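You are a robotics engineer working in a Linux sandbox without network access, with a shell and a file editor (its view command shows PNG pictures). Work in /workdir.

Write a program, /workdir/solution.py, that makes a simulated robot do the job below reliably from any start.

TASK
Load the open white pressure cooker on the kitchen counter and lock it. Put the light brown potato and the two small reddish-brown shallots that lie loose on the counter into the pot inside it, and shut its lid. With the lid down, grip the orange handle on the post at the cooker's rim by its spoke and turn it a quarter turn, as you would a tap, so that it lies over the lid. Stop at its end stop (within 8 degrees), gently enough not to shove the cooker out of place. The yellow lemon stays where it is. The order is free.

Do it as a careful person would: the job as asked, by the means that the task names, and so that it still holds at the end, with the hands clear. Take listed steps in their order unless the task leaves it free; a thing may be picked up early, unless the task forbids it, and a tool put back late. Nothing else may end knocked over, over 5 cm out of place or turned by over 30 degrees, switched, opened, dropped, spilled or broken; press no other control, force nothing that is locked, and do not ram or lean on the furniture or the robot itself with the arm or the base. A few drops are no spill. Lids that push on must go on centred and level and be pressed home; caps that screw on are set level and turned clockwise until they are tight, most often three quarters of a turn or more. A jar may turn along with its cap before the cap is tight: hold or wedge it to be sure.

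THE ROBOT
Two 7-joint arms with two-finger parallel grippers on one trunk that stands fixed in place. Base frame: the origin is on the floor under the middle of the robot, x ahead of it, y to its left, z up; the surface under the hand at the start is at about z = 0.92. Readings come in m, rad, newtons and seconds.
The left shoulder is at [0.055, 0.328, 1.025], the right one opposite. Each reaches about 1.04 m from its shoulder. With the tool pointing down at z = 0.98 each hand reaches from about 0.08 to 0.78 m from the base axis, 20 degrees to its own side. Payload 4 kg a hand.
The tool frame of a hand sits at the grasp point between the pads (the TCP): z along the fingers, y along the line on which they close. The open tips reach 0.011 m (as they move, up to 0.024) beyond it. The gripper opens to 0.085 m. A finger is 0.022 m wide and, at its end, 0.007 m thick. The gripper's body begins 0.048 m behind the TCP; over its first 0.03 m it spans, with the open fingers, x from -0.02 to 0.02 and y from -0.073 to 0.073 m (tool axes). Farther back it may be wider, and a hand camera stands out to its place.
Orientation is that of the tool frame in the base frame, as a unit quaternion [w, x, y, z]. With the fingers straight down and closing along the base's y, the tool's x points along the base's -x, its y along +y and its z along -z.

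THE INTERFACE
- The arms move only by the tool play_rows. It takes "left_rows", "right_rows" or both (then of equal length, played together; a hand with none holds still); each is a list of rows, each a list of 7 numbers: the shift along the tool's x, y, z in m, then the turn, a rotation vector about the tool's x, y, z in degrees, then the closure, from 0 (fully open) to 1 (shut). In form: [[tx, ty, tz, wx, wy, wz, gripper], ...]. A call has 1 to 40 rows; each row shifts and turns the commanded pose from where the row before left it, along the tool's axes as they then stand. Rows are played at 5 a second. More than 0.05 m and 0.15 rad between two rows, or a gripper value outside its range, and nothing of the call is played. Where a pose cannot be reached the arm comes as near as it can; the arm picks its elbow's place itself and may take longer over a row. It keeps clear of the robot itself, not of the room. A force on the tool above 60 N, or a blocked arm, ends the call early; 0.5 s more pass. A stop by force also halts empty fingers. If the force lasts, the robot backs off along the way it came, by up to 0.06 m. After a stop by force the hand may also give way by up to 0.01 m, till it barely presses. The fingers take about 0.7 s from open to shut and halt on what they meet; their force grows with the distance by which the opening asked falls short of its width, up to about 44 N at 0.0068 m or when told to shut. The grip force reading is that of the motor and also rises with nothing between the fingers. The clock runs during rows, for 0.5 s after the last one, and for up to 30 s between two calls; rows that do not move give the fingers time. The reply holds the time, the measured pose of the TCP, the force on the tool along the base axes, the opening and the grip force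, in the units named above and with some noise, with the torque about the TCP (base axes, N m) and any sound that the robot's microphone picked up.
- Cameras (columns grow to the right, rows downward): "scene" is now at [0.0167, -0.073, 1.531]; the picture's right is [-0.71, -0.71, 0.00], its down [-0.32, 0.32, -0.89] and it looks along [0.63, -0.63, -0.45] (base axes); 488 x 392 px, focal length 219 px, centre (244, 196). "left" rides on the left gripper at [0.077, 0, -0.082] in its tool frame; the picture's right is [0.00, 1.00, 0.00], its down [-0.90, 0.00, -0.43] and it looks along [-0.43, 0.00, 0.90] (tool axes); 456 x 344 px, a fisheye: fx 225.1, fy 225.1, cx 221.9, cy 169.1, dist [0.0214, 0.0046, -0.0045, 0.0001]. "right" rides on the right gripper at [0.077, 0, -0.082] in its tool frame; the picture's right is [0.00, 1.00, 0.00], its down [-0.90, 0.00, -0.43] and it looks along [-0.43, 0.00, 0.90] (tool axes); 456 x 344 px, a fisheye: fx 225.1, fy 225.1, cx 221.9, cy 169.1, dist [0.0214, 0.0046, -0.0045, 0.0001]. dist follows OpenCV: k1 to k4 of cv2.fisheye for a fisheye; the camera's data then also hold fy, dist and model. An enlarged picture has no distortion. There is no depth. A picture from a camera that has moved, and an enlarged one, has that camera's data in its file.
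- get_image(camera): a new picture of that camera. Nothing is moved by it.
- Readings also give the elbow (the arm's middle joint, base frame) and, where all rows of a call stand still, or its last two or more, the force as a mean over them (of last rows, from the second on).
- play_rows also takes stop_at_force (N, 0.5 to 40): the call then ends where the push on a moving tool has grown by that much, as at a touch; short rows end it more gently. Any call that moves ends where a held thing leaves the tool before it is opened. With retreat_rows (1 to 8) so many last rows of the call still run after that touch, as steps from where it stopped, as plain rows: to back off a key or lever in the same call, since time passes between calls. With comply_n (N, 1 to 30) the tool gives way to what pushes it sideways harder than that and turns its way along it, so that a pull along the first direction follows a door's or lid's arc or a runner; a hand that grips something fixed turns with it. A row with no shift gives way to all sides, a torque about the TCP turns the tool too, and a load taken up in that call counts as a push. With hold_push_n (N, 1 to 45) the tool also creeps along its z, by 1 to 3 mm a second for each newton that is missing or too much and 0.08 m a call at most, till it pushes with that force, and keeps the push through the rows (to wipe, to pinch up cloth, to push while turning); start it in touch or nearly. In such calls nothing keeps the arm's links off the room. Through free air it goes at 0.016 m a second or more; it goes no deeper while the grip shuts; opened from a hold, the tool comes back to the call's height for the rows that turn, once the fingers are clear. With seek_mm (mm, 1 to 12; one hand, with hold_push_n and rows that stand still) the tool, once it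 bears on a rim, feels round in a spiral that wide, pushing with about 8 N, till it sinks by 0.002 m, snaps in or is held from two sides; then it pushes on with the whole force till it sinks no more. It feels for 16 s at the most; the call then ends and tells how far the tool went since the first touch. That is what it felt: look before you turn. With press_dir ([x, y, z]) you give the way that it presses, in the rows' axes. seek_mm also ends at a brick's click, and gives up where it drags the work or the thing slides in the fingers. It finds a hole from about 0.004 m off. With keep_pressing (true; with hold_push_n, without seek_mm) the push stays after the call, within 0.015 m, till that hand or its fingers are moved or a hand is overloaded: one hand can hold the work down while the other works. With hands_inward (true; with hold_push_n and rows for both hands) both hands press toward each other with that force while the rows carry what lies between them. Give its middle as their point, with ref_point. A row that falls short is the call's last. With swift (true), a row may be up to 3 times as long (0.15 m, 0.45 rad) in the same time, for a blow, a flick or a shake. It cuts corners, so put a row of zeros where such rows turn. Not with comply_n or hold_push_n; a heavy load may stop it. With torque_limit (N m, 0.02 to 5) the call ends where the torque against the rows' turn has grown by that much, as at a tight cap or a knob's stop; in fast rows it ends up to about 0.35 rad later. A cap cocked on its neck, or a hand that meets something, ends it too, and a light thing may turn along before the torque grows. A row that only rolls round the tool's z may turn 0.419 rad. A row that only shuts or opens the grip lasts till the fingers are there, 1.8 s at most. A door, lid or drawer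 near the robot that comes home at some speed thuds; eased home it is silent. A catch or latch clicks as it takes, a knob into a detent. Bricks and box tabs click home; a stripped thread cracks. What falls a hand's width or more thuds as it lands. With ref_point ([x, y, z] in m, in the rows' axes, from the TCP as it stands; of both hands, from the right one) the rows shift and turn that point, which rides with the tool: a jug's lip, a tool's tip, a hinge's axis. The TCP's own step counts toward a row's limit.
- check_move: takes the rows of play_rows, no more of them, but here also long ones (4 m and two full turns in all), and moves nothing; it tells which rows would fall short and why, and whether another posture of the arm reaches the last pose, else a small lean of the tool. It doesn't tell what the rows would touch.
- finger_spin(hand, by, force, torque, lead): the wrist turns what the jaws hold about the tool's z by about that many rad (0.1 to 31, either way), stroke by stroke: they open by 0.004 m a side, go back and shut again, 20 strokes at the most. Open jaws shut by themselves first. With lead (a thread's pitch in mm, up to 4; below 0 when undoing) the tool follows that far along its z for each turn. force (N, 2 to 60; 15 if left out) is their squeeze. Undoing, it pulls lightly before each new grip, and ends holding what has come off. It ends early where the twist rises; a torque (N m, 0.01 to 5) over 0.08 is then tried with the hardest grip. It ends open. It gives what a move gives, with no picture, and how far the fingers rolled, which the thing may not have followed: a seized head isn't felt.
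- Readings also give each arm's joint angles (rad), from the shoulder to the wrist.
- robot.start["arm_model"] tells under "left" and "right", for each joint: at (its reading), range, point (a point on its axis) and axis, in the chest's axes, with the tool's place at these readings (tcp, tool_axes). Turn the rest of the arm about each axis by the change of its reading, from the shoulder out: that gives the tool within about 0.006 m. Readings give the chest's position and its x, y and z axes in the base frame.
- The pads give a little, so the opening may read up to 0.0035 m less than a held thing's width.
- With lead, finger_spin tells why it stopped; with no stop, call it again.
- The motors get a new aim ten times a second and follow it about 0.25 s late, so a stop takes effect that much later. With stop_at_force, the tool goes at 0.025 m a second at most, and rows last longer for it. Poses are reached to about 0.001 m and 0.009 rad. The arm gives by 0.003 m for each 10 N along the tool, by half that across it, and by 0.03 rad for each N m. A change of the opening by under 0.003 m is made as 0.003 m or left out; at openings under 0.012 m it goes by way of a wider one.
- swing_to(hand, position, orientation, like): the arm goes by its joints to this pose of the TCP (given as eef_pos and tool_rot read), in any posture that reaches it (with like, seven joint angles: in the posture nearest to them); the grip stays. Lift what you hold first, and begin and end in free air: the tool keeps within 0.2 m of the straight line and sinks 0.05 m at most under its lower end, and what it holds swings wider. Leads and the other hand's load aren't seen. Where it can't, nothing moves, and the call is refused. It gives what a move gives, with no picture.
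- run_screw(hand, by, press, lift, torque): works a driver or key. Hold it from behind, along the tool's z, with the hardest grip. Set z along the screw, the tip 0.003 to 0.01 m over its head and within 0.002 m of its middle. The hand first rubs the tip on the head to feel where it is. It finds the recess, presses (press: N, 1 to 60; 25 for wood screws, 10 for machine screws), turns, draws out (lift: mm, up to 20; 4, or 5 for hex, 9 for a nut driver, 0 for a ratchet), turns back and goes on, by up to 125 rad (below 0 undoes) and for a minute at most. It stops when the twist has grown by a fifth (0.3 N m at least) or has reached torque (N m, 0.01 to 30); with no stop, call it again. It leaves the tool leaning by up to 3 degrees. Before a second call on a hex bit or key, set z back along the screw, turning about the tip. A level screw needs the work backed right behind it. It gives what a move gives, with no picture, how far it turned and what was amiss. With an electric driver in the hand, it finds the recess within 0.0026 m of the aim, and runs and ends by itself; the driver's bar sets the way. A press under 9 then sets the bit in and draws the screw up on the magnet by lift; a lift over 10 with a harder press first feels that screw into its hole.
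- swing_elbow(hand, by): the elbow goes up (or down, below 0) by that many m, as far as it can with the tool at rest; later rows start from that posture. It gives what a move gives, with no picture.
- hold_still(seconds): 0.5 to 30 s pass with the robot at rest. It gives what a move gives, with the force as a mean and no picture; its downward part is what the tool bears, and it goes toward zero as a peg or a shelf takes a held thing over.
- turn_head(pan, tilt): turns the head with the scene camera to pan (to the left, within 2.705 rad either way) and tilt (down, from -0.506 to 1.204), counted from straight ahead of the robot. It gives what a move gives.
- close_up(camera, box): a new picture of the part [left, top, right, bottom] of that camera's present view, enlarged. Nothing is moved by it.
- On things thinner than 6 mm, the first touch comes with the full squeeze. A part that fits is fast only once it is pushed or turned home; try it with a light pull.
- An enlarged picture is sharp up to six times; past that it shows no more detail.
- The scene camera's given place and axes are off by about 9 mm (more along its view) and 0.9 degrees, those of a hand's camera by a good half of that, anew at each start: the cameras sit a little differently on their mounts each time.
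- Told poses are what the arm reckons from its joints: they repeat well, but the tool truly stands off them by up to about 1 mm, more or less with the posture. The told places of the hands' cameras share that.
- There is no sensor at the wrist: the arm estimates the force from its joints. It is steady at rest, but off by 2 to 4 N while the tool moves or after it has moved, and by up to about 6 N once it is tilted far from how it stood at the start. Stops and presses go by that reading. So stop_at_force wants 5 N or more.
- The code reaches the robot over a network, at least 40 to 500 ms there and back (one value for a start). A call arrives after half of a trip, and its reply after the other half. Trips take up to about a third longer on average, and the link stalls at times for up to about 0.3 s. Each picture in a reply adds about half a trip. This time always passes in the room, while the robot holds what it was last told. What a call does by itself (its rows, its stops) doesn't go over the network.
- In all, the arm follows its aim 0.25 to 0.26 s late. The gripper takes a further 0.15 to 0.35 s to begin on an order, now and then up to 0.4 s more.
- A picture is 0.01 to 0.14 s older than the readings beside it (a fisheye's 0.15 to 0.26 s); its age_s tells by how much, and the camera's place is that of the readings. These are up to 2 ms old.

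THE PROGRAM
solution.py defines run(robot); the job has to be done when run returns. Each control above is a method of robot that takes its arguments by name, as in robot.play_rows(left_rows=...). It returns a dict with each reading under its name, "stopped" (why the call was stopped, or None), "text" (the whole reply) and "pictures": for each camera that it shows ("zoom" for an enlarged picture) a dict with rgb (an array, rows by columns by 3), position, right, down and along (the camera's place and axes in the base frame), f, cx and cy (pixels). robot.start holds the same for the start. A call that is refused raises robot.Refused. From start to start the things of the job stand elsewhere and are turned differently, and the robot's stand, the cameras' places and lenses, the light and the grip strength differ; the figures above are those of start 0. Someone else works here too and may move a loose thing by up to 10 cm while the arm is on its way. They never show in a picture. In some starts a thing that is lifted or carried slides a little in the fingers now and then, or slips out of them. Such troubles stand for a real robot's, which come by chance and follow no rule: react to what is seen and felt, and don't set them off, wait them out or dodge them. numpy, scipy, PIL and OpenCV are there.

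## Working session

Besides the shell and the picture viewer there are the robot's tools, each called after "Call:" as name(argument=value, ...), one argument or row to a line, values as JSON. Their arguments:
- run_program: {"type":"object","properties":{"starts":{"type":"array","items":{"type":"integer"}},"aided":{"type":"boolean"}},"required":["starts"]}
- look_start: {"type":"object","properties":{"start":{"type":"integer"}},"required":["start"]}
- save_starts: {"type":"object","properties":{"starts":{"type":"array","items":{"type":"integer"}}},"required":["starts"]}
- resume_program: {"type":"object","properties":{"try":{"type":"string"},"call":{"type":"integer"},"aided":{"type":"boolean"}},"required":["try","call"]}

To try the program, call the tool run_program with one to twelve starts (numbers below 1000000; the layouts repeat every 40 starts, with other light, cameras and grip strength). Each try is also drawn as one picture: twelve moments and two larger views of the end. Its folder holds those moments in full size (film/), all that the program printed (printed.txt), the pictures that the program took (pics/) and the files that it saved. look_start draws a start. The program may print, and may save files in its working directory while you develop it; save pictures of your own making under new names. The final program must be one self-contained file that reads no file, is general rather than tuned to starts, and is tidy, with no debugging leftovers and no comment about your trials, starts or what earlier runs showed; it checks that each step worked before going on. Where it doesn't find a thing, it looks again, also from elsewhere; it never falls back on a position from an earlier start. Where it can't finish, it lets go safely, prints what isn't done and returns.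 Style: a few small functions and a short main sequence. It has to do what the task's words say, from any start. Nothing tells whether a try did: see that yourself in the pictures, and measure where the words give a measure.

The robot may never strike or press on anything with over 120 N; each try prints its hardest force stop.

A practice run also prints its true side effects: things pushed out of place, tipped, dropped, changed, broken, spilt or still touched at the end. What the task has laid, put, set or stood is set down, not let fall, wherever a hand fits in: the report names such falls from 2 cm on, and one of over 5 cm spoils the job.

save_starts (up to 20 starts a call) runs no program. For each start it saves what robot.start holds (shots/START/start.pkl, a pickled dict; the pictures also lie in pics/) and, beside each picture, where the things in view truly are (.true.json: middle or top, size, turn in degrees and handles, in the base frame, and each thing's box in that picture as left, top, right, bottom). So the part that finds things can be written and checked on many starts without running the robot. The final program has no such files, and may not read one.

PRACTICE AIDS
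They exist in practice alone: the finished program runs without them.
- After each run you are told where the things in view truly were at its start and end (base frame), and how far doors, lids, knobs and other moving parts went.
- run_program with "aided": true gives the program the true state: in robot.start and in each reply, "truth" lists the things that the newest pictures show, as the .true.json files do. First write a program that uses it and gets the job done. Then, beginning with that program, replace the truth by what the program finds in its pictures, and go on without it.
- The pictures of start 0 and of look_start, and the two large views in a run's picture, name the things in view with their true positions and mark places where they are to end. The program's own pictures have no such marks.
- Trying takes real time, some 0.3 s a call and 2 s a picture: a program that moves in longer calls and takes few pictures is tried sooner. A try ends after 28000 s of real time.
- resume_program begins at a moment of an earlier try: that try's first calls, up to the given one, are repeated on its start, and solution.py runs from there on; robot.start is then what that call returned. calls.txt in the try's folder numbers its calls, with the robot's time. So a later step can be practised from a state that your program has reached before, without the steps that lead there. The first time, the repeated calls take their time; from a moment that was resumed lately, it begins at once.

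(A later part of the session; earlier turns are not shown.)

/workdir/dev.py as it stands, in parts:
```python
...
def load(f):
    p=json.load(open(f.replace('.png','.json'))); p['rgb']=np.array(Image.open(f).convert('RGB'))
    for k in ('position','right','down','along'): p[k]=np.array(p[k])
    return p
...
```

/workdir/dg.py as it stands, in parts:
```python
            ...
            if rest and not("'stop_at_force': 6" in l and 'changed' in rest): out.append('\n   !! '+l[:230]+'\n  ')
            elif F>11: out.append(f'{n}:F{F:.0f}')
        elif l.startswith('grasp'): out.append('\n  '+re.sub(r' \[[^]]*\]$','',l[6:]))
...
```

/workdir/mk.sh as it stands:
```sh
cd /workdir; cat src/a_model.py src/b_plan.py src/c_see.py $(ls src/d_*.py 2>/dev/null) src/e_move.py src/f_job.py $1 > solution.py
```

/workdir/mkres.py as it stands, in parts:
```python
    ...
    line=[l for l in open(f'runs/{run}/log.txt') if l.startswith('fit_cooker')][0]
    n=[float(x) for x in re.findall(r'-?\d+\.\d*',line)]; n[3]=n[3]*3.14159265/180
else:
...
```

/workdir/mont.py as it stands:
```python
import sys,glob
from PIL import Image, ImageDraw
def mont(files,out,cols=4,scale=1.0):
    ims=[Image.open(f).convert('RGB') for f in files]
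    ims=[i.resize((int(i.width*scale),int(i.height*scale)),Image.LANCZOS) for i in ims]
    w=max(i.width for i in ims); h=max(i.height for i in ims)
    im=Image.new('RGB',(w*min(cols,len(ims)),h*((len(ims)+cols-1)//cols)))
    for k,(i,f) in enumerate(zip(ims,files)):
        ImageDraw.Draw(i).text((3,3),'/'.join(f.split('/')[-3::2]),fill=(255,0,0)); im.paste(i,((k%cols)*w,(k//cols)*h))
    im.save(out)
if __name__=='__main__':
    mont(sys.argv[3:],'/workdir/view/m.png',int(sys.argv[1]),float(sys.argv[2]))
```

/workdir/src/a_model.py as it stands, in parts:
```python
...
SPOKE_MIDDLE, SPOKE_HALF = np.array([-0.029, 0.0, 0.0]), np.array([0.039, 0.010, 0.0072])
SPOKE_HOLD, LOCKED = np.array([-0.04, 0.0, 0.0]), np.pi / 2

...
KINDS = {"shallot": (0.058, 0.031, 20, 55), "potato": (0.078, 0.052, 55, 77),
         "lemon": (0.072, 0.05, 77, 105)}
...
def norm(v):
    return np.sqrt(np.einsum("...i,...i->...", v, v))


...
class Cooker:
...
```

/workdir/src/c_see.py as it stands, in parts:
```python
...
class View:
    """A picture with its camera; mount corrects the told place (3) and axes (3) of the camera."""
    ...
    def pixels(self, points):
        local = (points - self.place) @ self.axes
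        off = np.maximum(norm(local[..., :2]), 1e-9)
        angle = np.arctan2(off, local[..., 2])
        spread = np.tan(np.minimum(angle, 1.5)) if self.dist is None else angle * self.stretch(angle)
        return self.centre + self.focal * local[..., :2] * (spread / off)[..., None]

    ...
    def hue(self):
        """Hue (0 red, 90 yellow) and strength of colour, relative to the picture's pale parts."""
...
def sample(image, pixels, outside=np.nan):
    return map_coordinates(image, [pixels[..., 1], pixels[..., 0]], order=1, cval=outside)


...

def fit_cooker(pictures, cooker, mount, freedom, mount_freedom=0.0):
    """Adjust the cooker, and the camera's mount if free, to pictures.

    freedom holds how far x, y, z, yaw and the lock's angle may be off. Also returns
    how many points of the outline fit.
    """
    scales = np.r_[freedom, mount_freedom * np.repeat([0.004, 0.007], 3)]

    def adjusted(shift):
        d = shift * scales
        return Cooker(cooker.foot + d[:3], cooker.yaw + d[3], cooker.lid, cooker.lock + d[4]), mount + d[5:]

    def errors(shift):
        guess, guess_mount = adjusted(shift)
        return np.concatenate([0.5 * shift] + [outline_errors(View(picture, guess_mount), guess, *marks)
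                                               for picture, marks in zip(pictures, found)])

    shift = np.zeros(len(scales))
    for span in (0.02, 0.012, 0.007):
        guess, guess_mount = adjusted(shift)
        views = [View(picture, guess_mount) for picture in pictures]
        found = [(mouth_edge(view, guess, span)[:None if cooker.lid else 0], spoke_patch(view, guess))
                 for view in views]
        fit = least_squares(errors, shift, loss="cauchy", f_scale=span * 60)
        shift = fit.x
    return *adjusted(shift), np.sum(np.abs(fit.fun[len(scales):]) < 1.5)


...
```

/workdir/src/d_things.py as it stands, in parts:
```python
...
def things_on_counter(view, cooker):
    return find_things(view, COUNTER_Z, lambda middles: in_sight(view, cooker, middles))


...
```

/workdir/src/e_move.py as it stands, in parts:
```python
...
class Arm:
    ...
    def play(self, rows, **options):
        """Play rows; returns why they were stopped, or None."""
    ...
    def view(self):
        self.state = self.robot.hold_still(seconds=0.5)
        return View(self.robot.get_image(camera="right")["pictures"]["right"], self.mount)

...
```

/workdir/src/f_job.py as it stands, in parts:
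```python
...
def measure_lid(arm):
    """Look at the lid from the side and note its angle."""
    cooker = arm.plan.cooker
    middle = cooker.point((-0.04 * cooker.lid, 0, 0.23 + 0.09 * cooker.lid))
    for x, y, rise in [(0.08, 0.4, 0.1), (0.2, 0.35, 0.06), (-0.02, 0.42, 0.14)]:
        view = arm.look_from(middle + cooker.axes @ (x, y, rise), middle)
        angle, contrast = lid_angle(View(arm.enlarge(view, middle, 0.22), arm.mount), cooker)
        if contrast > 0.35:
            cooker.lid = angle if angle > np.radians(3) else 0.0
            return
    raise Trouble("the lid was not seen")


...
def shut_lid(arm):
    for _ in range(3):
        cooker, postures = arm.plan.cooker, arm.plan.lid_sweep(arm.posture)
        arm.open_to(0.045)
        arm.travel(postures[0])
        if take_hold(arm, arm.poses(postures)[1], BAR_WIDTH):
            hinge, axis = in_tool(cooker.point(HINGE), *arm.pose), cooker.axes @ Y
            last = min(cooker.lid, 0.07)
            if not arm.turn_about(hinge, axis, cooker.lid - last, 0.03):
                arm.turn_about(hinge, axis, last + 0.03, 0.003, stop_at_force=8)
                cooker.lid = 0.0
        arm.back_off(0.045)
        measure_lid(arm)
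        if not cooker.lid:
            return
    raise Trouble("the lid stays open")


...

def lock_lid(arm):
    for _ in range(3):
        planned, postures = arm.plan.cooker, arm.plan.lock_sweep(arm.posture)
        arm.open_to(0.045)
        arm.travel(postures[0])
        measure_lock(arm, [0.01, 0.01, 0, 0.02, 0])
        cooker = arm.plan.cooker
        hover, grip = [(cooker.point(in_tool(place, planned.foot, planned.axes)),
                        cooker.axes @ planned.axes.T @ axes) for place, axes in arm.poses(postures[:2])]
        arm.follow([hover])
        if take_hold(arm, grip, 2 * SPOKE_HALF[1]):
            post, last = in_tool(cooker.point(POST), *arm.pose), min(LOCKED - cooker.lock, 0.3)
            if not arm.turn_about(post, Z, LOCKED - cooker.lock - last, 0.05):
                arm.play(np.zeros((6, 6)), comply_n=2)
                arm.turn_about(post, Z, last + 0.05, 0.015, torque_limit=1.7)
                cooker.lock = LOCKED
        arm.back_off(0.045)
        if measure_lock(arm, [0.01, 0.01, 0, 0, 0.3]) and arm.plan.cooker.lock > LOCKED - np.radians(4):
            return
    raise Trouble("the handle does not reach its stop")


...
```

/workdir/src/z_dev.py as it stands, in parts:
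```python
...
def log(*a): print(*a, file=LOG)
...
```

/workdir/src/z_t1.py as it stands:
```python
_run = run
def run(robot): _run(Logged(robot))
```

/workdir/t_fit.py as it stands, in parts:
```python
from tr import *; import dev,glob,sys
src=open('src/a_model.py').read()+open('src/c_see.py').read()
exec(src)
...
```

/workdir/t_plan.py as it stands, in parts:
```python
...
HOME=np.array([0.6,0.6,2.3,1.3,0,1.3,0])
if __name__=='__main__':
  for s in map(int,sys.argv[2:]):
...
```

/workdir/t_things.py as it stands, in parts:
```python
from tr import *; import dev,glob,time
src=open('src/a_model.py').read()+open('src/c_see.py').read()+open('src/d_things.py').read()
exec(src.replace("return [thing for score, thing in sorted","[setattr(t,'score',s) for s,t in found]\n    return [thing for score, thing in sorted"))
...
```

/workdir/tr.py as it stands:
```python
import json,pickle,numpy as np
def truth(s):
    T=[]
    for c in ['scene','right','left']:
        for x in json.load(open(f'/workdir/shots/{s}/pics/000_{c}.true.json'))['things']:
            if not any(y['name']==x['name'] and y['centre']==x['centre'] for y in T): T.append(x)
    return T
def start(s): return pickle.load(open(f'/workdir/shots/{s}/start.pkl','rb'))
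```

Call:
resume_program(
  try="017_start37",
  call=146,
)

```text
start 37: the program ran to its end; ended at 416 s after 29 calls; force stops 0; side effects: none; picture: runs/018_start37/film.png
truly, at the start (base frame, m): potato middle [0.854, -0.311, 0.942], turned 15.0 degrees; cooker pot middle [0.566, -0.707, 1.041], turned 135.0 degrees; shallot middle [0.493, -0.263, 0.934], turned -95.0 degrees; shallot middle [0.724, -0.535, 0.934], turned -31.0 degrees; pressure cooker lid middle [0.491, -0.782, 1.304], turned to 64.9 degrees (shut 0.0, open 85.0); pressure cooker lid lock middle [0.429, -0.6, 1.183], turned to 0.0 degrees (shut 0.0, open 90.0); lemon middle [0.686, -0.224, 0.944]; pressure cooker programme dial middle [0.697, -0.576, 1.045], turned to 0.0 degrees (shut 0.0, open 210.0); pressure cooker middle [0.563, -0.71, 1.032], turned 135.0 degrees
truly, at the end (base frame, m): pressure cooker lid middle [0.566, -0.706, 1.161], turned to -0.0 degrees (shut 0.0, open 85.0); pressure cooker lid lock middle [0.459, -0.6, 1.183], turned to 90.0 degrees (shut 0.0, open 90.0); pressure cooker steam valve middle [0.559, -0.728, 1.199], slid to 0.0 (shut 0.0, open 0.02); pressure cooker middle [0.563, -0.71, 1.032], turned 135.0 degrees; book middle [0.185, -0.863, 1.476], turned 135.0 degrees; book middle [0.206, -0.885, 1.478], turned 135.0 degrees; book middle [0.225, -0.904, 1.481], turned 135.0 degrees; book middle [0.241, -0.92, 1.491], turned 135.0 degrees; rum bottle middle [0.106, -0.778, 1.496], turned 135.0 degrees; book middle [0.256, -0.935, 1.496], turned 135.0 degrees; book middle [0.271, -0.95, 1.506], turned 135.0 degrees
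truly, parts that move: pressure cooker lid turns from 0 (shut) to 85 (open) degrees: 64.9 at the start, -0 to 64.9 on the way, -0 at the end; pressure cooker lid lock turns from 0 (shut) to 90 (open) degrees: 0 at the start, 0 to 90 on the way, 90 at the end; pressure cooker programme dial turns from 0 (shut) to 210 (open) degrees: 0 at the start, 0 to 0 on the way, 0 at the end; pressure cooker steam valve slides from 0 (shut) to 20 (open) mm: 0 at the start, 0 to 0 on the way, 0 at the end
```

```bash
cd /workdir; grep -v '^#.*w0.0[0-9]* $' runs/018_start37/log.txt
```

```text
[-0.04   0.     0.014] [-0.0441 -0.0013  0.0153]
   cmd 0.01 jaw 72.5 pos 67.0 Tz -0.09 [ 0.  0. -0.] w 0.0212 22.2 [ 1.96 -0.41  2.28  0.96  0.3   1.7  -0.63]
   cmd 3.01 jaw 75.6 pos 70.0 Tz -0.05 [-1.  2. -1.] w 0.0212 21.8 [ 1.97 -0.42  2.27  0.94  0.31  1.72 -0.59]
   cmd 6.01 jaw 78.3 pos 72.7 Tz -0.15 [1. 1. 1.] w 0.0212 21.3 [ 1.96 -0.42  2.25  0.94  0.31  1.72 -0.55]
   cmd 8.01 jaw 79.9 pos 74.2 Tz -0.19 [ 2.  1. -0.] w 0.0212 22.1 [ 1.96 -0.43  2.24  0.93  0.32  1.73 -0.52]
   cmd 10.01 jaw 81.5 pos 75.2 Tz -0.34 [ 2. -1.  1.] w 0.0212 21.7 [ 1.96 -0.44  2.23  0.93  0.32  1.73 -0.5 ]
   cmd 12.01 jaw 83.4 pos 76.7 Tz -0.51 [-0. -2.  1.] w 0.0215 22.1 [ 1.96 -0.44  2.22  0.92  0.32  1.74 -0.47]
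   cmd 14.01 jaw 84.8 pos 77.1 Tz -0.56 [-4. -2.  1.] w 0.0220 21.7 [ 1.96 -0.45  2.22  0.92  0.33  1.74 -0.45]
   cmd 16.009999999999998 jaw 86.8 pos 77.5 Tz -0.48 [-7. -5.  2.] w 0.0223 21.5 [ 1.96 -0.46  2.21  0.9   0.34  1.76 -0.42]
   cmd 18.009999999999998 jaw 90.1 pos 83.4 Tz -0.07 [ 1. -1.  1.] w 0.0215 22.0 [ 1.96 -0.46  2.19  0.91  0.34  1.75 -0.38]
   cmd 20.009999999999998 jaw 91.1 pos 84.5 Tz -0.65 [-1. -4.  1.] w 0.0212 21.9 [ 1.96 -0.47  2.18  0.9   0.34  1.75 -0.36]
   cmd 22.009999999999998 jaw 93.2 pos 84.4 Tz -0.76 [-2. -4.  1.] w 0.0220 22.2 [ 1.95 -0.47  2.17  0.9   0.34  1.76 -0.33]
   cmd 24.009999999999998 jaw 94.8 pos 84.5 Tz -0.80 [-5. -4.  1.] w 0.0229 21.4 [ 1.96 -0.48  2.17  0.88  0.35  1.78 -0.3 ]
   cmd 26.009999999999998 jaw 96.9 pos 84.7 Tz -0.92 [-7. -4.  1.] w 0.0235 22.2 [ 1.95 -0.48  2.15  0.88  0.35  1.78 -0.27]
```

```bash
cd /workdir; python3 - <<'E'
p='src/f_job.py'; s=open(p).read()
s=s.replace("                arm.play(np.zeros((6, 6)), comply_n=2)\n","")
s=s.replace("last + 0.05, 0.015, torque_limit=1.7","last + 0.1, 0.015, torque_limit=1.7")
s=s.replace("last + 0.03, 0.003, stop_at_force=8","last + 0.03, 0.003, stop_at_force=14")
s=s.replace("angle if angle > np.radians(3) else 0.0","angle if angle > np.radians(1.2) else 0.0")
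s=s.replace("def lock_lid(arm):\n    for _ in range(3):","def lock_lid(arm):\n    for _ in range(4):")
open(p,'w').write(s)
p='src/a_model.py'; s=open(p).read()
s=s.replace("np.array([-0.04, 0.0, 0.0]), np.pi / 2","np.array([-0.048, 0.0, 0.0]), np.pi / 2")
open(p,'w').write(s)
E
sed -i "s/elif F>11/elif 'torque_limit' in l or \"force': 14\" in l: out.append(f'[F{F:.0f}]')\n            elif F>11/; s/if rest and not(\"'stop_at_force': 6\" in l and 'changed' in rest)/if rest and not((\"'stop_at_force': 6\" in l or \"force': 14\" in l) and 'changed' in rest and 'heard' not in rest)/" dg.py
sh mk.sh "src/z_dev.py src/z_t1.py"; python3 -c "import solution"
```

```text
(no output)
```

Call:
run_program(
  starts=[43,75,59,62,64,54],
)

```text
start 43: the program ran to its end; ended at 394 s after 154 calls; force stops 0; side effects: none; picture: runs/019_start43/film.png
truly, at the start (base frame, m): potato middle [0.801, -0.301, 0.942], turned -125.0 degrees; cooker pot middle [0.601, -0.672, 1.041], turned 135.0 degrees; shallot middle [0.588, -0.223, 0.934], turned 108.0 degrees; shallot middle [0.878, -0.342, 0.934], turned -126.0 degrees; pressure cooker lid middle [0.526, -0.747, 1.304], turned to 64.9 degrees (shut 0.0, open 85.0); pressure cooker lid lock middle [0.465, -0.565, 1.183], turned to 0.0 degrees (shut 0.0, open 90.0); pressure cooker middle [0.598, -0.675, 1.032], turned 135.0 degrees; lemon middle [0.721, -0.188, 0.944]
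truly, at the end (base frame, m): potato middle [0.571, -0.654, 0.98], turned 139.0 degrees; shallot middle [0.657, -0.68, 0.972], turned -7.0 degrees; shallot middle [0.631, -0.718, 0.972], turned 103.0 degrees; pressure cooker lid middle [0.602, -0.671, 1.161], turned to -0.0 degrees (shut 0.0, open 85.0); pressure cooker lid lock middle [0.494, -0.564, 1.183], turned to 90.0 degrees (shut 0.0, open 90.0); pressure cooker steam valve middle [0.594, -0.693, 1.199], slid to 0.0 (shut 0.0, open 0.02); rum bottle middle [0.141, -0.742, 1.496], turned 135.0 degrees; book middle [0.22, -0.828, 1.476], turned 135.0 degrees; book middle [0.241, -0.849, 1.478], turned 135.0 degrees
truly, parts that move: pressure cooker lid turns from 0 (shut) to 85 (open) degrees: 64.9 at the start, -0 to 64.9 on the way, -0 at the end; pressure cooker lid lock turns from 0 (shut) to 90 (open) degrees: 0 at the start, 0 to 90 on the way, 90 at the end; pressure cooker programme dial turns from 0 (shut) to 210 (open) degrees: 0 at the start, 0 to 0 on the way, 0 at the end; pressure cooker start button slides from 0 (shut) to 2 (open) mm: -0 at the start, -0 to -0 on the way, -0 at the end; kitchen tap lever turns from 0 (shut) to 45 (open) degrees: 0 at the start, 0 to 0 on the way, 0 at the end; pressure cooker steam valve slides from 0 (shut) to 20 (open) mm: 0 at the start, 0 to 0 on the way, 0 at the end
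The cooker is loaded, shut and locked.

start 75: the program ran to its end; ended at 369 s after 148 calls; force stops 0; side effects: none; picture: runs/019_start75/film.png
truly, at the start (base frame, m): potato middle [0.644, -0.244, 0.942], turned -90.0 degrees; cooker pot middle [0.636, -0.707, 1.041], turned 135.0 degrees; shallot middle [0.546, -0.488, 0.934], turned -130.0 degrees; shallot middle [0.801, -0.15, 0.934], turned -67.0 degrees; pressure cooker lid middle [0.561, -0.782, 1.304], turned to 64.9 degrees (shut 0.0, open 85.0); pressure cooker lid lock middle [0.5, -0.6, 1.183], turned to 0.0 degrees (shut 0.0, open 90.0); lemon middle [0.756, -0.224, 0.944]
truly, at the end (base frame, m): potato middle [0.652, -0.687, 0.981], turned -105.0 degrees; pressure cooker lid middle [0.637, -0.706, 1.161], turned to -0.0 degrees (shut 0.0, open 85.0); pressure cooker lid lock middle [0.529, -0.6, 1.183], turned to 90.0 degrees (shut 0.0, open 90.0); pressure cooker steam valve middle [0.629, -0.728, 1.199], slid to 0.0 (shut 0.0, open 0.02); rum bottle middle [0.177, -0.778, 1.496], turned 135.0 degrees; book middle [0.255, -0.863, 1.476], turned 135.0 degrees; book middle [0.276, -0.885, 1.478], turned 135.0 degrees
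truly, parts that move: pressure cooker lid turns from 0 (shut) to 85 (open) degrees: 64.9 at the start, -0 to 64.9 on the way, -0 at the end; pressure cooker lid lock turns from 0 (shut) to 90 (open) degrees: 0 at the start, 0 to 90 on the way, 90 at the end; pressure cooker programme dial turns from 0 (shut) to 210 (open) degrees: 0 at the start, 0 to 0 on the way, 0 at the end; pressure cooker start button slides from 0 (shut) to 2 (open) mm: -0 at the start, -0 to -0 on the way, -0 at the end; pressure cooker steam valve slides from 0 (shut) to 20 (open) mm: 0 at the start, 0 to 0 on the way, 0 at the end
The cooker is loaded, shut and locked.

start 59: the program ran to its end; ended at 411 s after 151 calls; force stops 0; side effects: none; picture: runs/019_start59/film.png
truly, at the start (base frame, m): potato middle [0.91, -0.343, 0.942], turned 68.0 degrees; cooker pot middle [0.601, -0.672, 1.041], turned 135.0 degrees; shallot middle [0.704, -0.344, 0.934], turned -137.0 degrees; shallot middle [0.577, -0.239, 0.934], turned -134.0 degrees; pressure cooker lid middle [0.526, -0.747, 1.304], turned to 64.9 degrees (shut 0.0, open 85.0); pressure cooker lid lock middle [0.465, -0.565, 1.183], turned to 0.0 degrees (shut 0.0, open 90.0); pressure cooker middle [0.598, -0.675, 1.032], turned 135.0 degrees; lemon middle [0.721, -0.188, 0.944]
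truly, at the end (base frame, m): potato middle [0.618, -0.662, 0.981], turned -46.0 degrees; shallot middle [0.555, -0.716, 0.972], turned 173.0 degrees; shallot middle [0.615, -0.738, 0.972], turned -40.0 degrees; pressure cooker lid middle [0.602, -0.671, 1.161], turned to -0.0 degrees (shut 0.0, open 85.0); pressure cooker lid lock middle [0.494, -0.564, 1.183], turned to 90.0 degrees (shut 0.0, open 90.0); pressure cooker steam valve middle [0.594, -0.693, 1.199], slid to 0.0 (shut 0.0, open 0.02); rum bottle middle [0.141, -0.742, 1.496], turned 135.0 degrees
truly, parts that move: pressure cooker lid turns from 0 (shut) to 85 (open) degrees: 64.9 at the start, -0 to 64.9 on the way, -0 at the end; pressure cooker lid lock turns from 0 (shut) to 90 (open) degrees: 0 at the start, 0 to 90 on the way, 90 at the end; pressure cooker programme dial turns from 0 (shut) to 210 (open) degrees: 0 at the start, 0 to 0 on the way, 0 at the end; pressure cooker start button slides from 0 (shut) to 2 (open) mm: -0 at the start, -0 to -0 on the way, -0 at the end; kitchen tap lever turns from 0 (shut) to 45 (open) degrees: 0 at the start, 0 to 0 on the way, 0 at the end; pressure cooker steam valve slides from 0 (shut) to 20 (open) mm: 0 at the start, 0 to 0 on the way, 0 at the end
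The cooker is loaded, shut and locked.

start 62: the program ran to its end; ended at 388 s after 152 calls; force stops 0; side effects: none; picture: runs/019_start62/film.png
truly, at the start (base frame, m): potato middle [0.886, -0.445, 0.941], turned 47.0 degrees; cooker pot middle [0.601, -0.672, 1.041], turned 135.0 degrees; shallot middle [0.555, -0.191, 0.934], turned 99.0 degrees; shallot middle [0.805, -0.315, 0.934], turned 136.0 degrees; pressure cooker lid middle [0.526, -0.747, 1.304], turned to 64.9 degrees (shut 0.0, open 85.0); pressure cooker lid lock middle [0.465, -0.565, 1.183], turned to 0.0 degrees (shut 0.0, open 90.0); pressure cooker middle [0.598, -0.675, 1.032], turned 135.0 degrees; lemon middle [0.721, -0.188, 0.944]
truly, at the end (base frame, m): potato middle [0.585, -0.645, 0.981], turned -71.0 degrees; shallot middle [0.654, -0.669, 0.972], turned 28.0 degrees; shallot middle [0.585, -0.725, 0.973], turned 99.0 degrees; pressure cooker lid middle [0.602, -0.671, 1.161], turned to -0.0 degrees (shut 0.0, open 85.0); pressure cooker lid lock middle [0.494, -0.565, 1.183], turned to 90.0 degrees (shut 0.0, open 90.0); pressure cooker steam valve middle [0.594, -0.693, 1.199], slid to 0.0 (shut 0.0, open 0.02); rum bottle middle [0.141, -0.742, 1.496], turned 135.0 degrees; book middle [0.22, -0.828, 1.476], turned 135.0 degrees; book middle [0.241, -0.849, 1.478], turned 135.0 degrees
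truly, parts that move: pressure cooker lid turns from 0 (shut) to 85 (open) degrees: 64.9 at the start, -0 to 64.9 on the way, -0 at the end; pressure cooker lid lock turns from 0 (shut) to 90 (open) degrees: 0 at the start, 0 to 90 on the way, 90 at the end; pressure cooker programme dial turns from 0 (shut) to 210 (open) degrees: 0 at the start, 0 to 0 on the way, 0 at the end; pressure cooker start button slides from 0 (shut) to 2 (open) mm: -0 at the start, -0 to -0 on the way, -0 at the end; pressure cooker steam valve slides from 0 (shut) to 20 (open) mm: 0 at the start, 0 to 0 on the way, 0 at the end
The cooker is loaded, shut and locked.

start 64: the program ran to its end; ended at 355 s after 149 calls; force stops 0; side effects: none; picture: runs/019_start64/film.png
truly, at the start (base frame, m): potato middle [0.886, -0.369, 0.942], turned 68.0 degrees; cooker pot middle [0.601, -0.672, 1.041], turned 135.0 degrees; shallot middle [0.49, -0.283, 0.934], turned -147.0 degrees; shallot middle [0.847, -0.216, 0.934], turned -25.0 degrees; pressure cooker lid middle [0.526, -0.747, 1.304], turned to 64.9 degrees (shut 0.0, open 85.0); pressure cooker lid lock middle [0.465, -0.565, 1.183], turned to 0.0 degrees (shut 0.0, open 90.0); pressure cooker middle [0.598, -0.675, 1.032], turned 135.0 degrees; lemon middle [0.721, -0.188, 0.944]
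truly, at the end (base frame, m): potato middle [0.6, -0.656, 0.981], turned -110.0 degrees; shallot middle [0.553, -0.709, 0.972], turned 168.0 degrees; pressure cooker lid middle [0.602, -0.671, 1.161], turned to -0.0 degrees (shut 0.0, open 85.0); pressure cooker lid lock middle [0.494, -0.565, 1.183], turned to 90.0 degrees (shut 0.0, open 90.0); pressure cooker steam valve middle [0.594, -0.693, 1.199], slid to 0.0 (shut 0.0, open 0.02)
truly, parts that move: pressure cooker lid turns from 0 (shut) to 85 (open) degrees: 64.9 at the start, -0 to 64.9 on the way, -0 at the end; pressure cooker lid lock turns from 0 (shut) to 90 (open) degrees: 0 at the start, 0 to 90 on the way, 90 at the end; pressure cooker programme dial turns from 0 (shut) to 210 (open) degrees: 0 at the start, 0 to 0 on the way, 0 at the end; pressure cooker start button slides from 0 (shut) to 2 (open) mm: -0 at the start, -0 to -0 on the way, -0 at the end; kitchen tap lever turns from 0 (shut) to 45 (open) degrees: 0 at the start, 0 to 0 on the way, 0 at the end; pressure cooker steam valve slides from 0 (shut) to 20 (open) mm: 0 at the start, 0 to 0 on the way, 0 at the end
The cooker is loaded, shut and locked.

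start 54: the program ran to its end; ended at 386 s after 163 calls; force stops 0; side effects: none; picture: runs/019_start54/film.png
truly, at the start (base frame, m): potato middle [0.771, -0.309, 0.942], turned -149.0 degrees; cooker pot middle [0.566, -0.707, 1.041], turned 135.0 degrees; shallot middle [0.493, -0.283, 0.934], turned 155.0 degrees; shallot middle [0.619, -0.129, 0.934], turned -57.0 degrees; pressure cooker lid middle [0.491, -0.782, 1.304], turned to 64.9 degrees (shut 0.0, open 85.0); pressure cooker lid lock middle [0.429, -0.6, 1.183], turned to 0.0 degrees (shut 0.0, open 90.0); lemon middle [0.686, -0.224, 0.944]; pressure cooker middle [0.563, -0.71, 1.032], turned 135.0 degrees
truly, at the end (base frame, m): potato middle [0.551, -0.683, 0.98], turned 120.0 degrees; shallot middle [0.518, -0.743, 0.972], turned 179.0 degrees; shallot middle [0.618, -0.733, 0.972], turned 148.0 degrees; pressure cooker lid middle [0.566, -0.706, 1.161], turned to -0.0 degrees (shut 0.0, open 85.0); pressure cooker lid lock middle [0.459, -0.6, 1.183], turned to 90.0 degrees (shut 0.0, open 90.0); pressure cooker steam valve middle [0.559, -0.728, 1.199], slid to 0.0 (shut 0.0, open 0.02); rum bottle middle [0.106, -0.778, 1.496], turned 135.0 degrees
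truly, parts that move: pressure cooker lid turns from 0 (shut) to 85 (open) degrees: 64.9 at the start, -0 to 64.9 on the way, -0 at the end; pressure cooker lid lock turns from 0 (shut) to 90 (open) degrees: 0 at the start, 0 to 90 on the way, 90 at the end; pressure cooker programme dial turns from 0 (shut) to 210 (open) degrees: 0 at the start, 0 to 0 on the way, 0 at the end; pressure cooker start button slides from 0 (shut) to 2 (open) mm: -0 at the start, -0 to -0 on the way, -0 at the end; pressure cooker steam valve slides from 0 (shut) to 20 (open) mm: 0 at the start, 0 to 0 on the way, 0 at the end
The cooker is loaded, shut and locked.
```

```bash
cd /workdir; python3 dg.py 019
```

```text
019_start43 Fmax 9 SPOT f309 lid64.5/0.77 
  sha(0.587,-0.224,111;0.88) yaw 0 roll -0 tilt 5 [-0. -0. 12.] gap 0.200 f15 set z0.987 f67 pot[s.94] 
  sha(0.875,-0.343,60;0.77) yaw -10 roll 2 tilt 39 [-1.  0. 15.] gap 0.020 f34 set z0.986 f69 pot[s.90 s.90] 
  pot(0.802,-0.301,47;0.99) yaw -1 roll 1 tilt 22 [0. 0. 3.] gap 0.112 f57 set z0.991 f75 pot[s.91 s.89 p.94] [F9] lid-0.5/0.52 f15/46/0 [F6] f13/46/90
019_start54 Fmax 9 SPOT f319 lid64.7/0.69 
  sha(0.497,-0.283,148;0.90) yaw -0 roll -0 tilt 0 [-0.  0. 11.] gap 0.190 f43 set z0.989 f67 pot[s.86] 
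  sha(0.404,-0.280,122;0.78) yaw -1 roll 0 tilt 0 [-0.  0. 11.] gap 0.102 !! pick -> False 
  sha(0.617,-0.133,152;0.65) yaw 0 roll -0 tilt 2 [-0. -0. 11.] gap 0.338 !! pick -> False 
  sha(0.476,-0.209,122;0.65) yaw -0 roll 0 tilt 0 [-0.  0. 11.] gap 0.251 !! pick -> False 
  sha(0.619,-0.131,141;0.68) yaw 0 roll -0 tilt 0 [ 0. -0. 11.] gap 0.300 f33 set z0.986 f70 pot[s.94 s.98] 
  pot(0.773,-0.306,24;0.93) yaw -0 roll 0 tilt 14 [0. 0. 3.] gap 0.175 f45 set z0.987 f70 pot[s.94 s.97 p.97] [F9] lid-0.5/0.53 f16/45/0 [F4] f16/45/90
019_start59 Fmax 12 SPOT f331 lid64.7/0.68 
  sha(0.701,-0.346,34;0.90) yaw -0 roll 0 tilt 9 [-0. -0. 12.] gap 0.025 f22 set z0.990 f67 pot[s.95] 
  sha(0.579,-0.241,36;0.97) yaw 0 roll -0 tilt 2 [ 0.  0. 12.] gap 0.092 f39 set z0.989 f76 pot[s.94 s.96] 
  pot(0.903,-0.346,58;0.91) yaw -10 roll 6 tilt 43 [0. 0. 3.] gap 0.020 f39 set z0.991 f51 pot[s.94 s.93 p.94] [F12] lid-0.2/0.51 f15/45/0 [F4] f13/45/91
019_start62 Fmax 7 SPOT f333 lid64.5/0.71 
  sha(0.557,-0.192,92;0.94) yaw -0 roll -0 tilt 0 [-0.  0. 11.] gap 0.221 f37 set z0.988 f69 pot[s.91] 
  sha(0.805,-0.315,137;0.91) yaw -1 roll -0 tilt 21 [-0. -0. 13.] gap 0.160 f39 set z0.988 f74 pot[s.98 s.92] 
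  pot(0.881,-0.444,51;0.88) yaw -11 roll 8 tilt 33 [-0.  0.  5.] gap 0.019 f44 set z0.997 f70 pot[s.93 s.92 p.93] [F7] lid-0.2/0.53 f14/46/0 [F6] f13/46/91
019_start64 Fmax 8 SPOT f313 lid64.5/0.68 
  sha(0.490,-0.283,32;0.97) yaw -1 roll 0 tilt 1 [ 0.  0. 11.] gap 0.131 f29 set z0.990 f67 pot[s.91] 
  sha(0.845,-0.217,159;0.85) yaw -10 roll -1 tilt 42 [-1. -0. 15.] gap 0.052 f36 set z0.988 f65 pot[s.80 s.87] 
  pot(0.883,-0.368,60;0.95) yaw -10 roll 8 tilt 35 [-0.  0.  5.] gap 0.019 f52 set z0.993 f69 pot[s.78 s.85 p.98] [F6] lid-0.2/0.54 f16/46/0 [F4] f16/46/89
019_start75 Fmax 9 SPOT f332 lid64.7/0.70 
  sha(0.547,-0.490,41;0.91) yaw -3 roll -2 tilt 11 [-0. -0. 13.] gap 0.019 f18 set z0.989 f67 pot[s.92] 
  sha(0.798,-0.154,126;0.85) yaw -5 roll -0 tilt 56 [-2.  0. 13.] gap 0.362 f20 set z0.989 f66 pot[s.91 s.93] 
  pot(0.648,-0.238,86;0.96) yaw 0 roll -0 tilt 6 [-0. -0.  3.] gap 0.190 f38 set z0.988 f70 pot[s.91 s.88 p.95] [F9] lid0.0/0.56 f14/46/0 [F6] f13/46/90
```

```bash
cd /workdir; grep 'counter\|pick' runs/019_start54/log.txt | cut -c1-220; ls runs/019_start54/pics/*right.png | cut -d/ -f4 | tr '\n' ' '; python3 mont.py 4 1 $(ls runs/019_start54/pics/*right.png | sed -n '8,9p;12,17p')
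```

```text
things_on_counter -> sha(0.494,-0.284,161;0.92) pot(0.770,-0.309,30;0.79) lem(0.688,-0.223,129;0.90)
things_on_counter -> sha(0.497,-0.283,148;0.90) sha(0.621,-0.129,124;0.65) pot(0.773,-0.306,24;0.93) lem(0.690,-0.224,133;0.89)
things_on_counter -> sha(0.496,-0.284,154;0.89) sha(0.404,-0.280,122;0.78) sha(0.618,-0.131,129;0.73) lem(0.685,-0.221,129;0.90)
pick -> True
things_on_counter -> sha(0.617,-0.133,152;0.65)
pick -> False
things_on_counter -> sha(0.476,-0.209,122;0.65) lem(0.688,-0.224,131;0.95)
pick -> False
things_on_counter -> sha(0.619,-0.131,141;0.68) lem(0.684,-0.222,118;0.93)
pick -> False
things_on_counter -> sha(0.621,-0.129,122;0.66) lem(0.685,-0.222,118;0.84)
pick -> True
things_on_counter -> pot(0.775,-0.308,24;0.98) lem(0.689,-0.223,129;0.88)
pick -> True
000_right.png 005_right.png 009_right.png 017_right.png 021_right.png 029_right.png 037_right.png 044_right.png 049_right.png 056_right.png 068_right.png 077_right.png 086_right.png 093_right.png 098_right.png 103_right.png 114_right.png 125_right.png 133_right.png 144_right.png 152_right.png 170_right.png 181_right.png 192_right.png 198_right.png 
```

View /workdir/view/m.png

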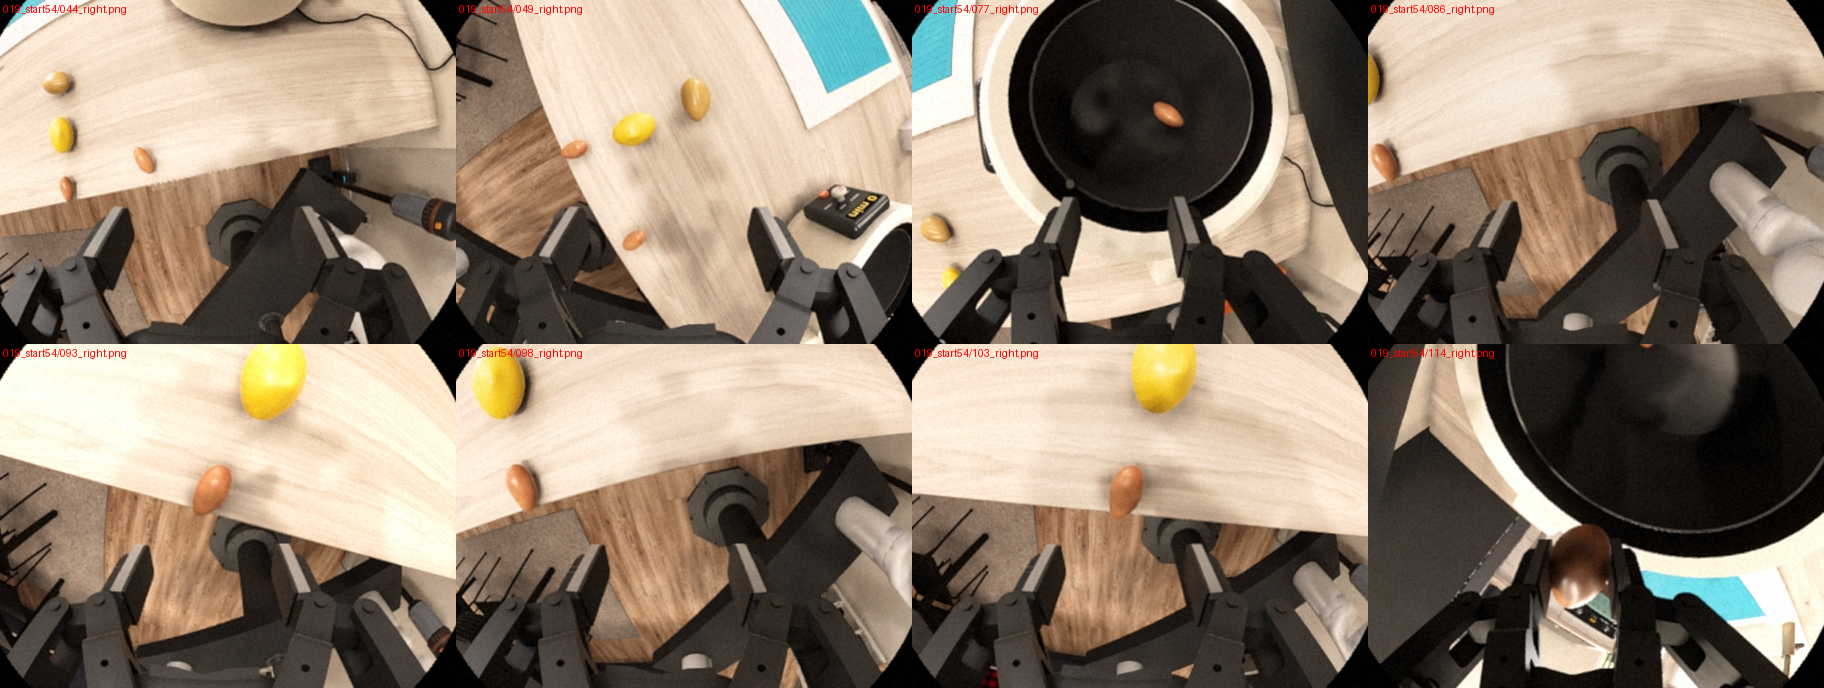

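```bash
cd /workdir; export OMP_NUM_THREADS=1 OPENBLAS_NUM_THREADS=1; cat > t_set.py <<'E'
# labelled detections over all run pictures: python3 t_set.py [runglob]
from tr import *; import dev,glob,re,sys,os
from multiprocessing import Pool
src=open('src/a_model.py').read()+open('src/c_see.py').read()+open(os.environ.get('D','src/d_things.py')).read()
exec(src)
def items(pat):
    for d in sorted(glob.glob(f'runs/{pat}')):
        if not os.path.exists(d+'/log.txt'): continue
        L=[l for l in open(d+'/log.txt') if l.startswith('fit_cooker') and 'lid 60.00' in l]
        if not L: continue
        n=[float(x) for x in re.findall(r'-?\d+\.\d*',L[0])]; s=int(d.split('start')[1])%40
        P=sorted(glob.glob(d+'/pics/*.png')); ids={int(os.path.basename(p)[:3]) for p in P if 'zoom' in p}
        for p in P:
            i=int(os.path.basename(p)[:3])
            if 'right' in p and i>0 and i+1 not in ids: yield p,s,n[-6:]
def job(a):
    p,s,m=a; T=truth(s); pot=[x for x in T if x['name']=='cooker pot'][0]; C=Cooker(np.array([*pot['centre'][:2],0.92]),np.pi/4,np.radians(64.9))
    v=View(dev.load(p),np.array(m))
    if norm((v.place-C.foot)[:2])<0.2 and v.place[2]>1.2: return []
    T=[x for x in T if x['name'] in('potato','shallot')]+[dict(name='lemon',centre=C.foot+[0.12,0.483,0.024],yaw=127)]
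    out=[]
    for f in things_on_counter(v,C):
        t=min([x for x in T if x['name']==f.kind],key=lambda x:norm(x['centre']-f.middle)); e=norm((f.middle-t['centre'])[:2])*1000
        ye=(np.degrees(np.arctan2(f.axis[1],f.axis[0]))-t['yaw']+90)%180-90
        out.append((p[5:].replace('/pics',''),f.kind,f.score,getattr(f,'share',0),e,ye,norm(v.place-f.middle)))
    return out
if __name__=='__main__':
    R=sum(Pool(2).map(job,list(items(sys.argv[1] if len(sys.argv)>1 else '*'))),[])
    for k in KINDS:
        t=[r for r in R if r[1]==k and r[4]<25]; near=[r for r in t if r[6]<0.24]
        print(k,len(t),'score',np.percentile([r[2] for r in t],[0,5,50]).round(2),'share',np.percentile([r[3] for r in t],[0,5,50]).round(2),'near err',np.percentile([r[4] for r in near],[50,100]).round(1),'yaw',np.percentile([abs(r[5]) for r in near],[50,100]).round(),'all',np.percentile([r[4] for r in t],[50,95,100]).round(1),np.percentile([abs(r[5]) for r in t],[50,95,100]).round())
    f=lambda r:'%s %s s%.2f p%.2f e%.0f y%.0f d%.2f'%r
    print('false:',*[f(r) for r in sorted(R,key=lambda r:-r[3]) if r[4]>=25][:12],sep='\n  ')
    print('weak:',*[f(r) for r in R if r[4]<25 and (r[2]<0.68 or r[3]<0.6)][:14],sep='\n  ')
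E
sed 's/on_counter = sample(pale\(.*\) > 0.3/thing.share = sample(pale\1/; s/if thing.score > .*/if thing.score > 0.45 and thing.share > 0.2:/' src/d_things.py > /tmp/d.py; D=/tmp/d.py python3 t_set.py
```

```text
shallot 81 score [0.52 0.65 0.9 ] share [0.52 0.68 1.  ] near err [1.8 3.7] yaw [2. 5.] all [ 2.   5.1 18. ] [ 3. 13. 63.]
potato 58 score [0.46 0.64 0.91] share [0.53 0.62 1.  ] near err [ 3.3 11.5] yaw [ 8. 16.] all [ 5.1 11.9 24.6] [ 8. 30. 77.]
lemon 51 score [0.63 0.7  0.88] share [0.5  0.62 0.92] near err [2.5 3.7] yaw [4. 9.] all [ 2.6  9.7 16.9] [ 4. 36. 72.]
false:
  014_start13/005_right.png shallot s0.50 p0.83 e582 y-45 d0.99
  019_start75/005_right.png shallot s0.52 p0.77 e483 y80 d1.01
  019_start43/032_right.png shallot s0.53 p0.75 e634 y31 d0.63
  019_start54/005_right.png shallot s0.51 p0.75 e598 y40 d0.94
  016_start37/059_right.png potato s0.64 p0.71 e34 y-43 d0.41
  019_start54/103_right.png shallot s0.50 p0.70 e88 y-12 d0.24
  014_start13/075_right.png shallot s0.51 p0.67 e415 y-13 d0.68
  014_start13/124_right.png shallot s0.48 p0.65 e415 y10 d0.68
  016_start31/046_right.png shallot s0.46 p0.61 e192 y-24 d0.48
  016_start31/093_right.png shallot s0.47 p0.61 e170 y-30 d0.29
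  019_start75/045_right.png shallot s0.47 p0.59 e214 y22 d0.48
  019_start54/098_right.png shallot s0.45 p0.58 e86 y-5 d0.24
weak:
  014_start31/080_right.png potato s0.52 p0.53 e3 y4 d0.64
  014_start31/170_right.png potato s0.66 p0.60 e1 y-4 d0.64
  014_start4/114_right.png lemon s0.96 p0.50 e17 y10 d0.31
  016_start37/091_right.png potato s0.46 p0.62 e25 y77 d0.26
  019_start43/005_right.png lemon s0.63 p0.64 e16 y72 d0.57
  019_start43/008_right.png potato s0.66 p0.79 e5 y35 d0.63
  019_start43/056_right.png potato s0.83 p0.58 e7 y-29 d0.27
  019_start54/005_right.png potato s0.49 p0.66 e8 y-65 d0.59
  019_start54/044_right.png shallot s0.61 p0.73 e2 y16 d0.53
  019_start54/049_right.png shallot s0.66 p0.68 e2 y1 d0.42
  019_start54/086_right.png shallot s0.65 p0.52 e4 y29 d0.34
  019_start54/093_right.png shallot s0.52 p0.62 e4 y-3 d0.21
  019_start54/098_right.png shallot s0.68 p0.87 e2 y18 d0.27
  019_start54/103_right.png shallot s0.66 p0.66 e2 y-1 d0.21
```

```bash
cd /workdir; export OMP_NUM_THREADS=1 OPENBLAS_NUM_THREADS=1; python3 - <<'E'
s=open('/tmp/d.py').read()
s=s.replace("            if thing.score > 0.45","            q=thing.share; thing.share=np.median(sample(strength,view.pixels(middle+0.7*outline),0)); thing.hue=np.median(sample(hue,view.pixels(middle+0.7*outline),0))\n            if q>0.2 and thing.score > 0.45").replace(" and thing.share > 0.2","")
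open('/tmp/d2.py','w').write(s)
open('/tmp/d3.py','w').write(s.replace("thing.share=np.median(sample(strength","thing.share=np.median(sample(hue"))
E
D=/tmp/d2.py python3 t_set.py | grep -v '^  .*lemon' | head -16;  D=/tmp/d3.py python3 t_set.py | head -12 | cut -c1-90; python3 - <<'E'
import sys; sys.argv=['x']; exec(open('t_set.py').read().split('def items')[0])
import cv2
o=[]
for f in ['019_start54/pics/093_right.png','019_start54/pics/056_right.png','019_start54/pics/044_right.png']:
    v=View(dev.load('runs/'+f),np.zeros(6)); h,s=v.hue()
    o.append(np.vstack([v.rgb[...,::-1],cv2.applyColorMap(np.clip(s*400,0,255).astype(np.uint8),cv2.COLORMAP_JET)]))
cv2.imwrite('view/m.png',np.hstack(o))
E
```

```text
shallot 81 score [0.52 0.65 0.9 ] share [0.29 0.39 0.45] near err [1.8 3.7] yaw [2. 5.] all [ 2.   5.1 18. ] [ 3. 13. 63.]
potato 58 score [0.46 0.64 0.91] share [0.04 0.42 0.52] near err [ 3.3 11.5] yaw [ 8. 16.] all [ 5.1 11.9 24.6] [ 8. 30. 77.]
lemon 51 score [0.63 0.7  0.88] share [0.71 1.01 1.28] near err [2.5 3.7] yaw [4. 9.] all [ 2.6  9.7 16.9] [ 4. 36. 72.]
false:
  019_start43/032_right.png shallot s0.53 p0.70 e634 y31 d0.63
  016_start37/059_right.png potato s0.64 p0.44 e34 y-43 d0.41
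  016_start2/054_right.png shallot s0.66 p0.41 e537 y-33 d0.69
  019_start75/045_right.png shallot s0.56 p0.41 e644 y-7 d0.69
  014_start13/075_right.png shallot s0.51 p0.40 e415 y-13 d0.68
  019_start75/118_right.png shallot s0.69 p0.36 e216 y87 d0.26
  019_start54/093_right.png shallot s0.65 p0.35 e76 y-33 d0.28
  014_start13/124_right.png shallot s0.48 p0.35 e415 y10 d0.68
  019_start54/103_right.png shallot s0.53 p0.34 e100 y-67 d0.26
  019_start54/103_right.png shallot s0.50 p0.34 e88 y-12 d0.24
  019_start54/098_right.png shallot s0.45 p0.34 e86 y-5 d0.24
  016_start29/045_right.png shallot s0.54 p0.34 e604 y35 d0.68
shallot 81 score [0.52 0.65 0.9 ] share [34.74 37.52 42.13] near err [1.8 3.7] yaw [2. 5.]
potato 58 score [0.46 0.64 0.91] share [49.77 63.87 67.92] near err [ 3.3 11.5] yaw [ 8. 1
lemon 51 score [0.63 0.7  0.88] share [82.66 83.88 86.23] near err [2.5 3.7] yaw [4. 9.] a
false:
  016_start37/059_right.png potato s0.64 p65.44 e34 y-43 d0.41
  014_start31/005_right.png shallot s0.46 p55.49 e689 y15 d1.04
  014_start13/005_right.png shallot s0.50 p53.79 e582 y-45 d0.99
  019_start54/005_right.png shallot s0.51 p53.58 e598 y40 d0.94
  019_start75/005_right.png shallot s0.52 p52.12 e483 y80 d1.01
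  019_start62/045_right.png shallot s0.53 p48.02 e346 y23 d0.42
  019_start54/044_right.png shallot s0.56 p47.28 e358 y-35 d0.45
  019_start54/056_right.png shallot s0.49 p47.06 e78 y-50 d0.24
```

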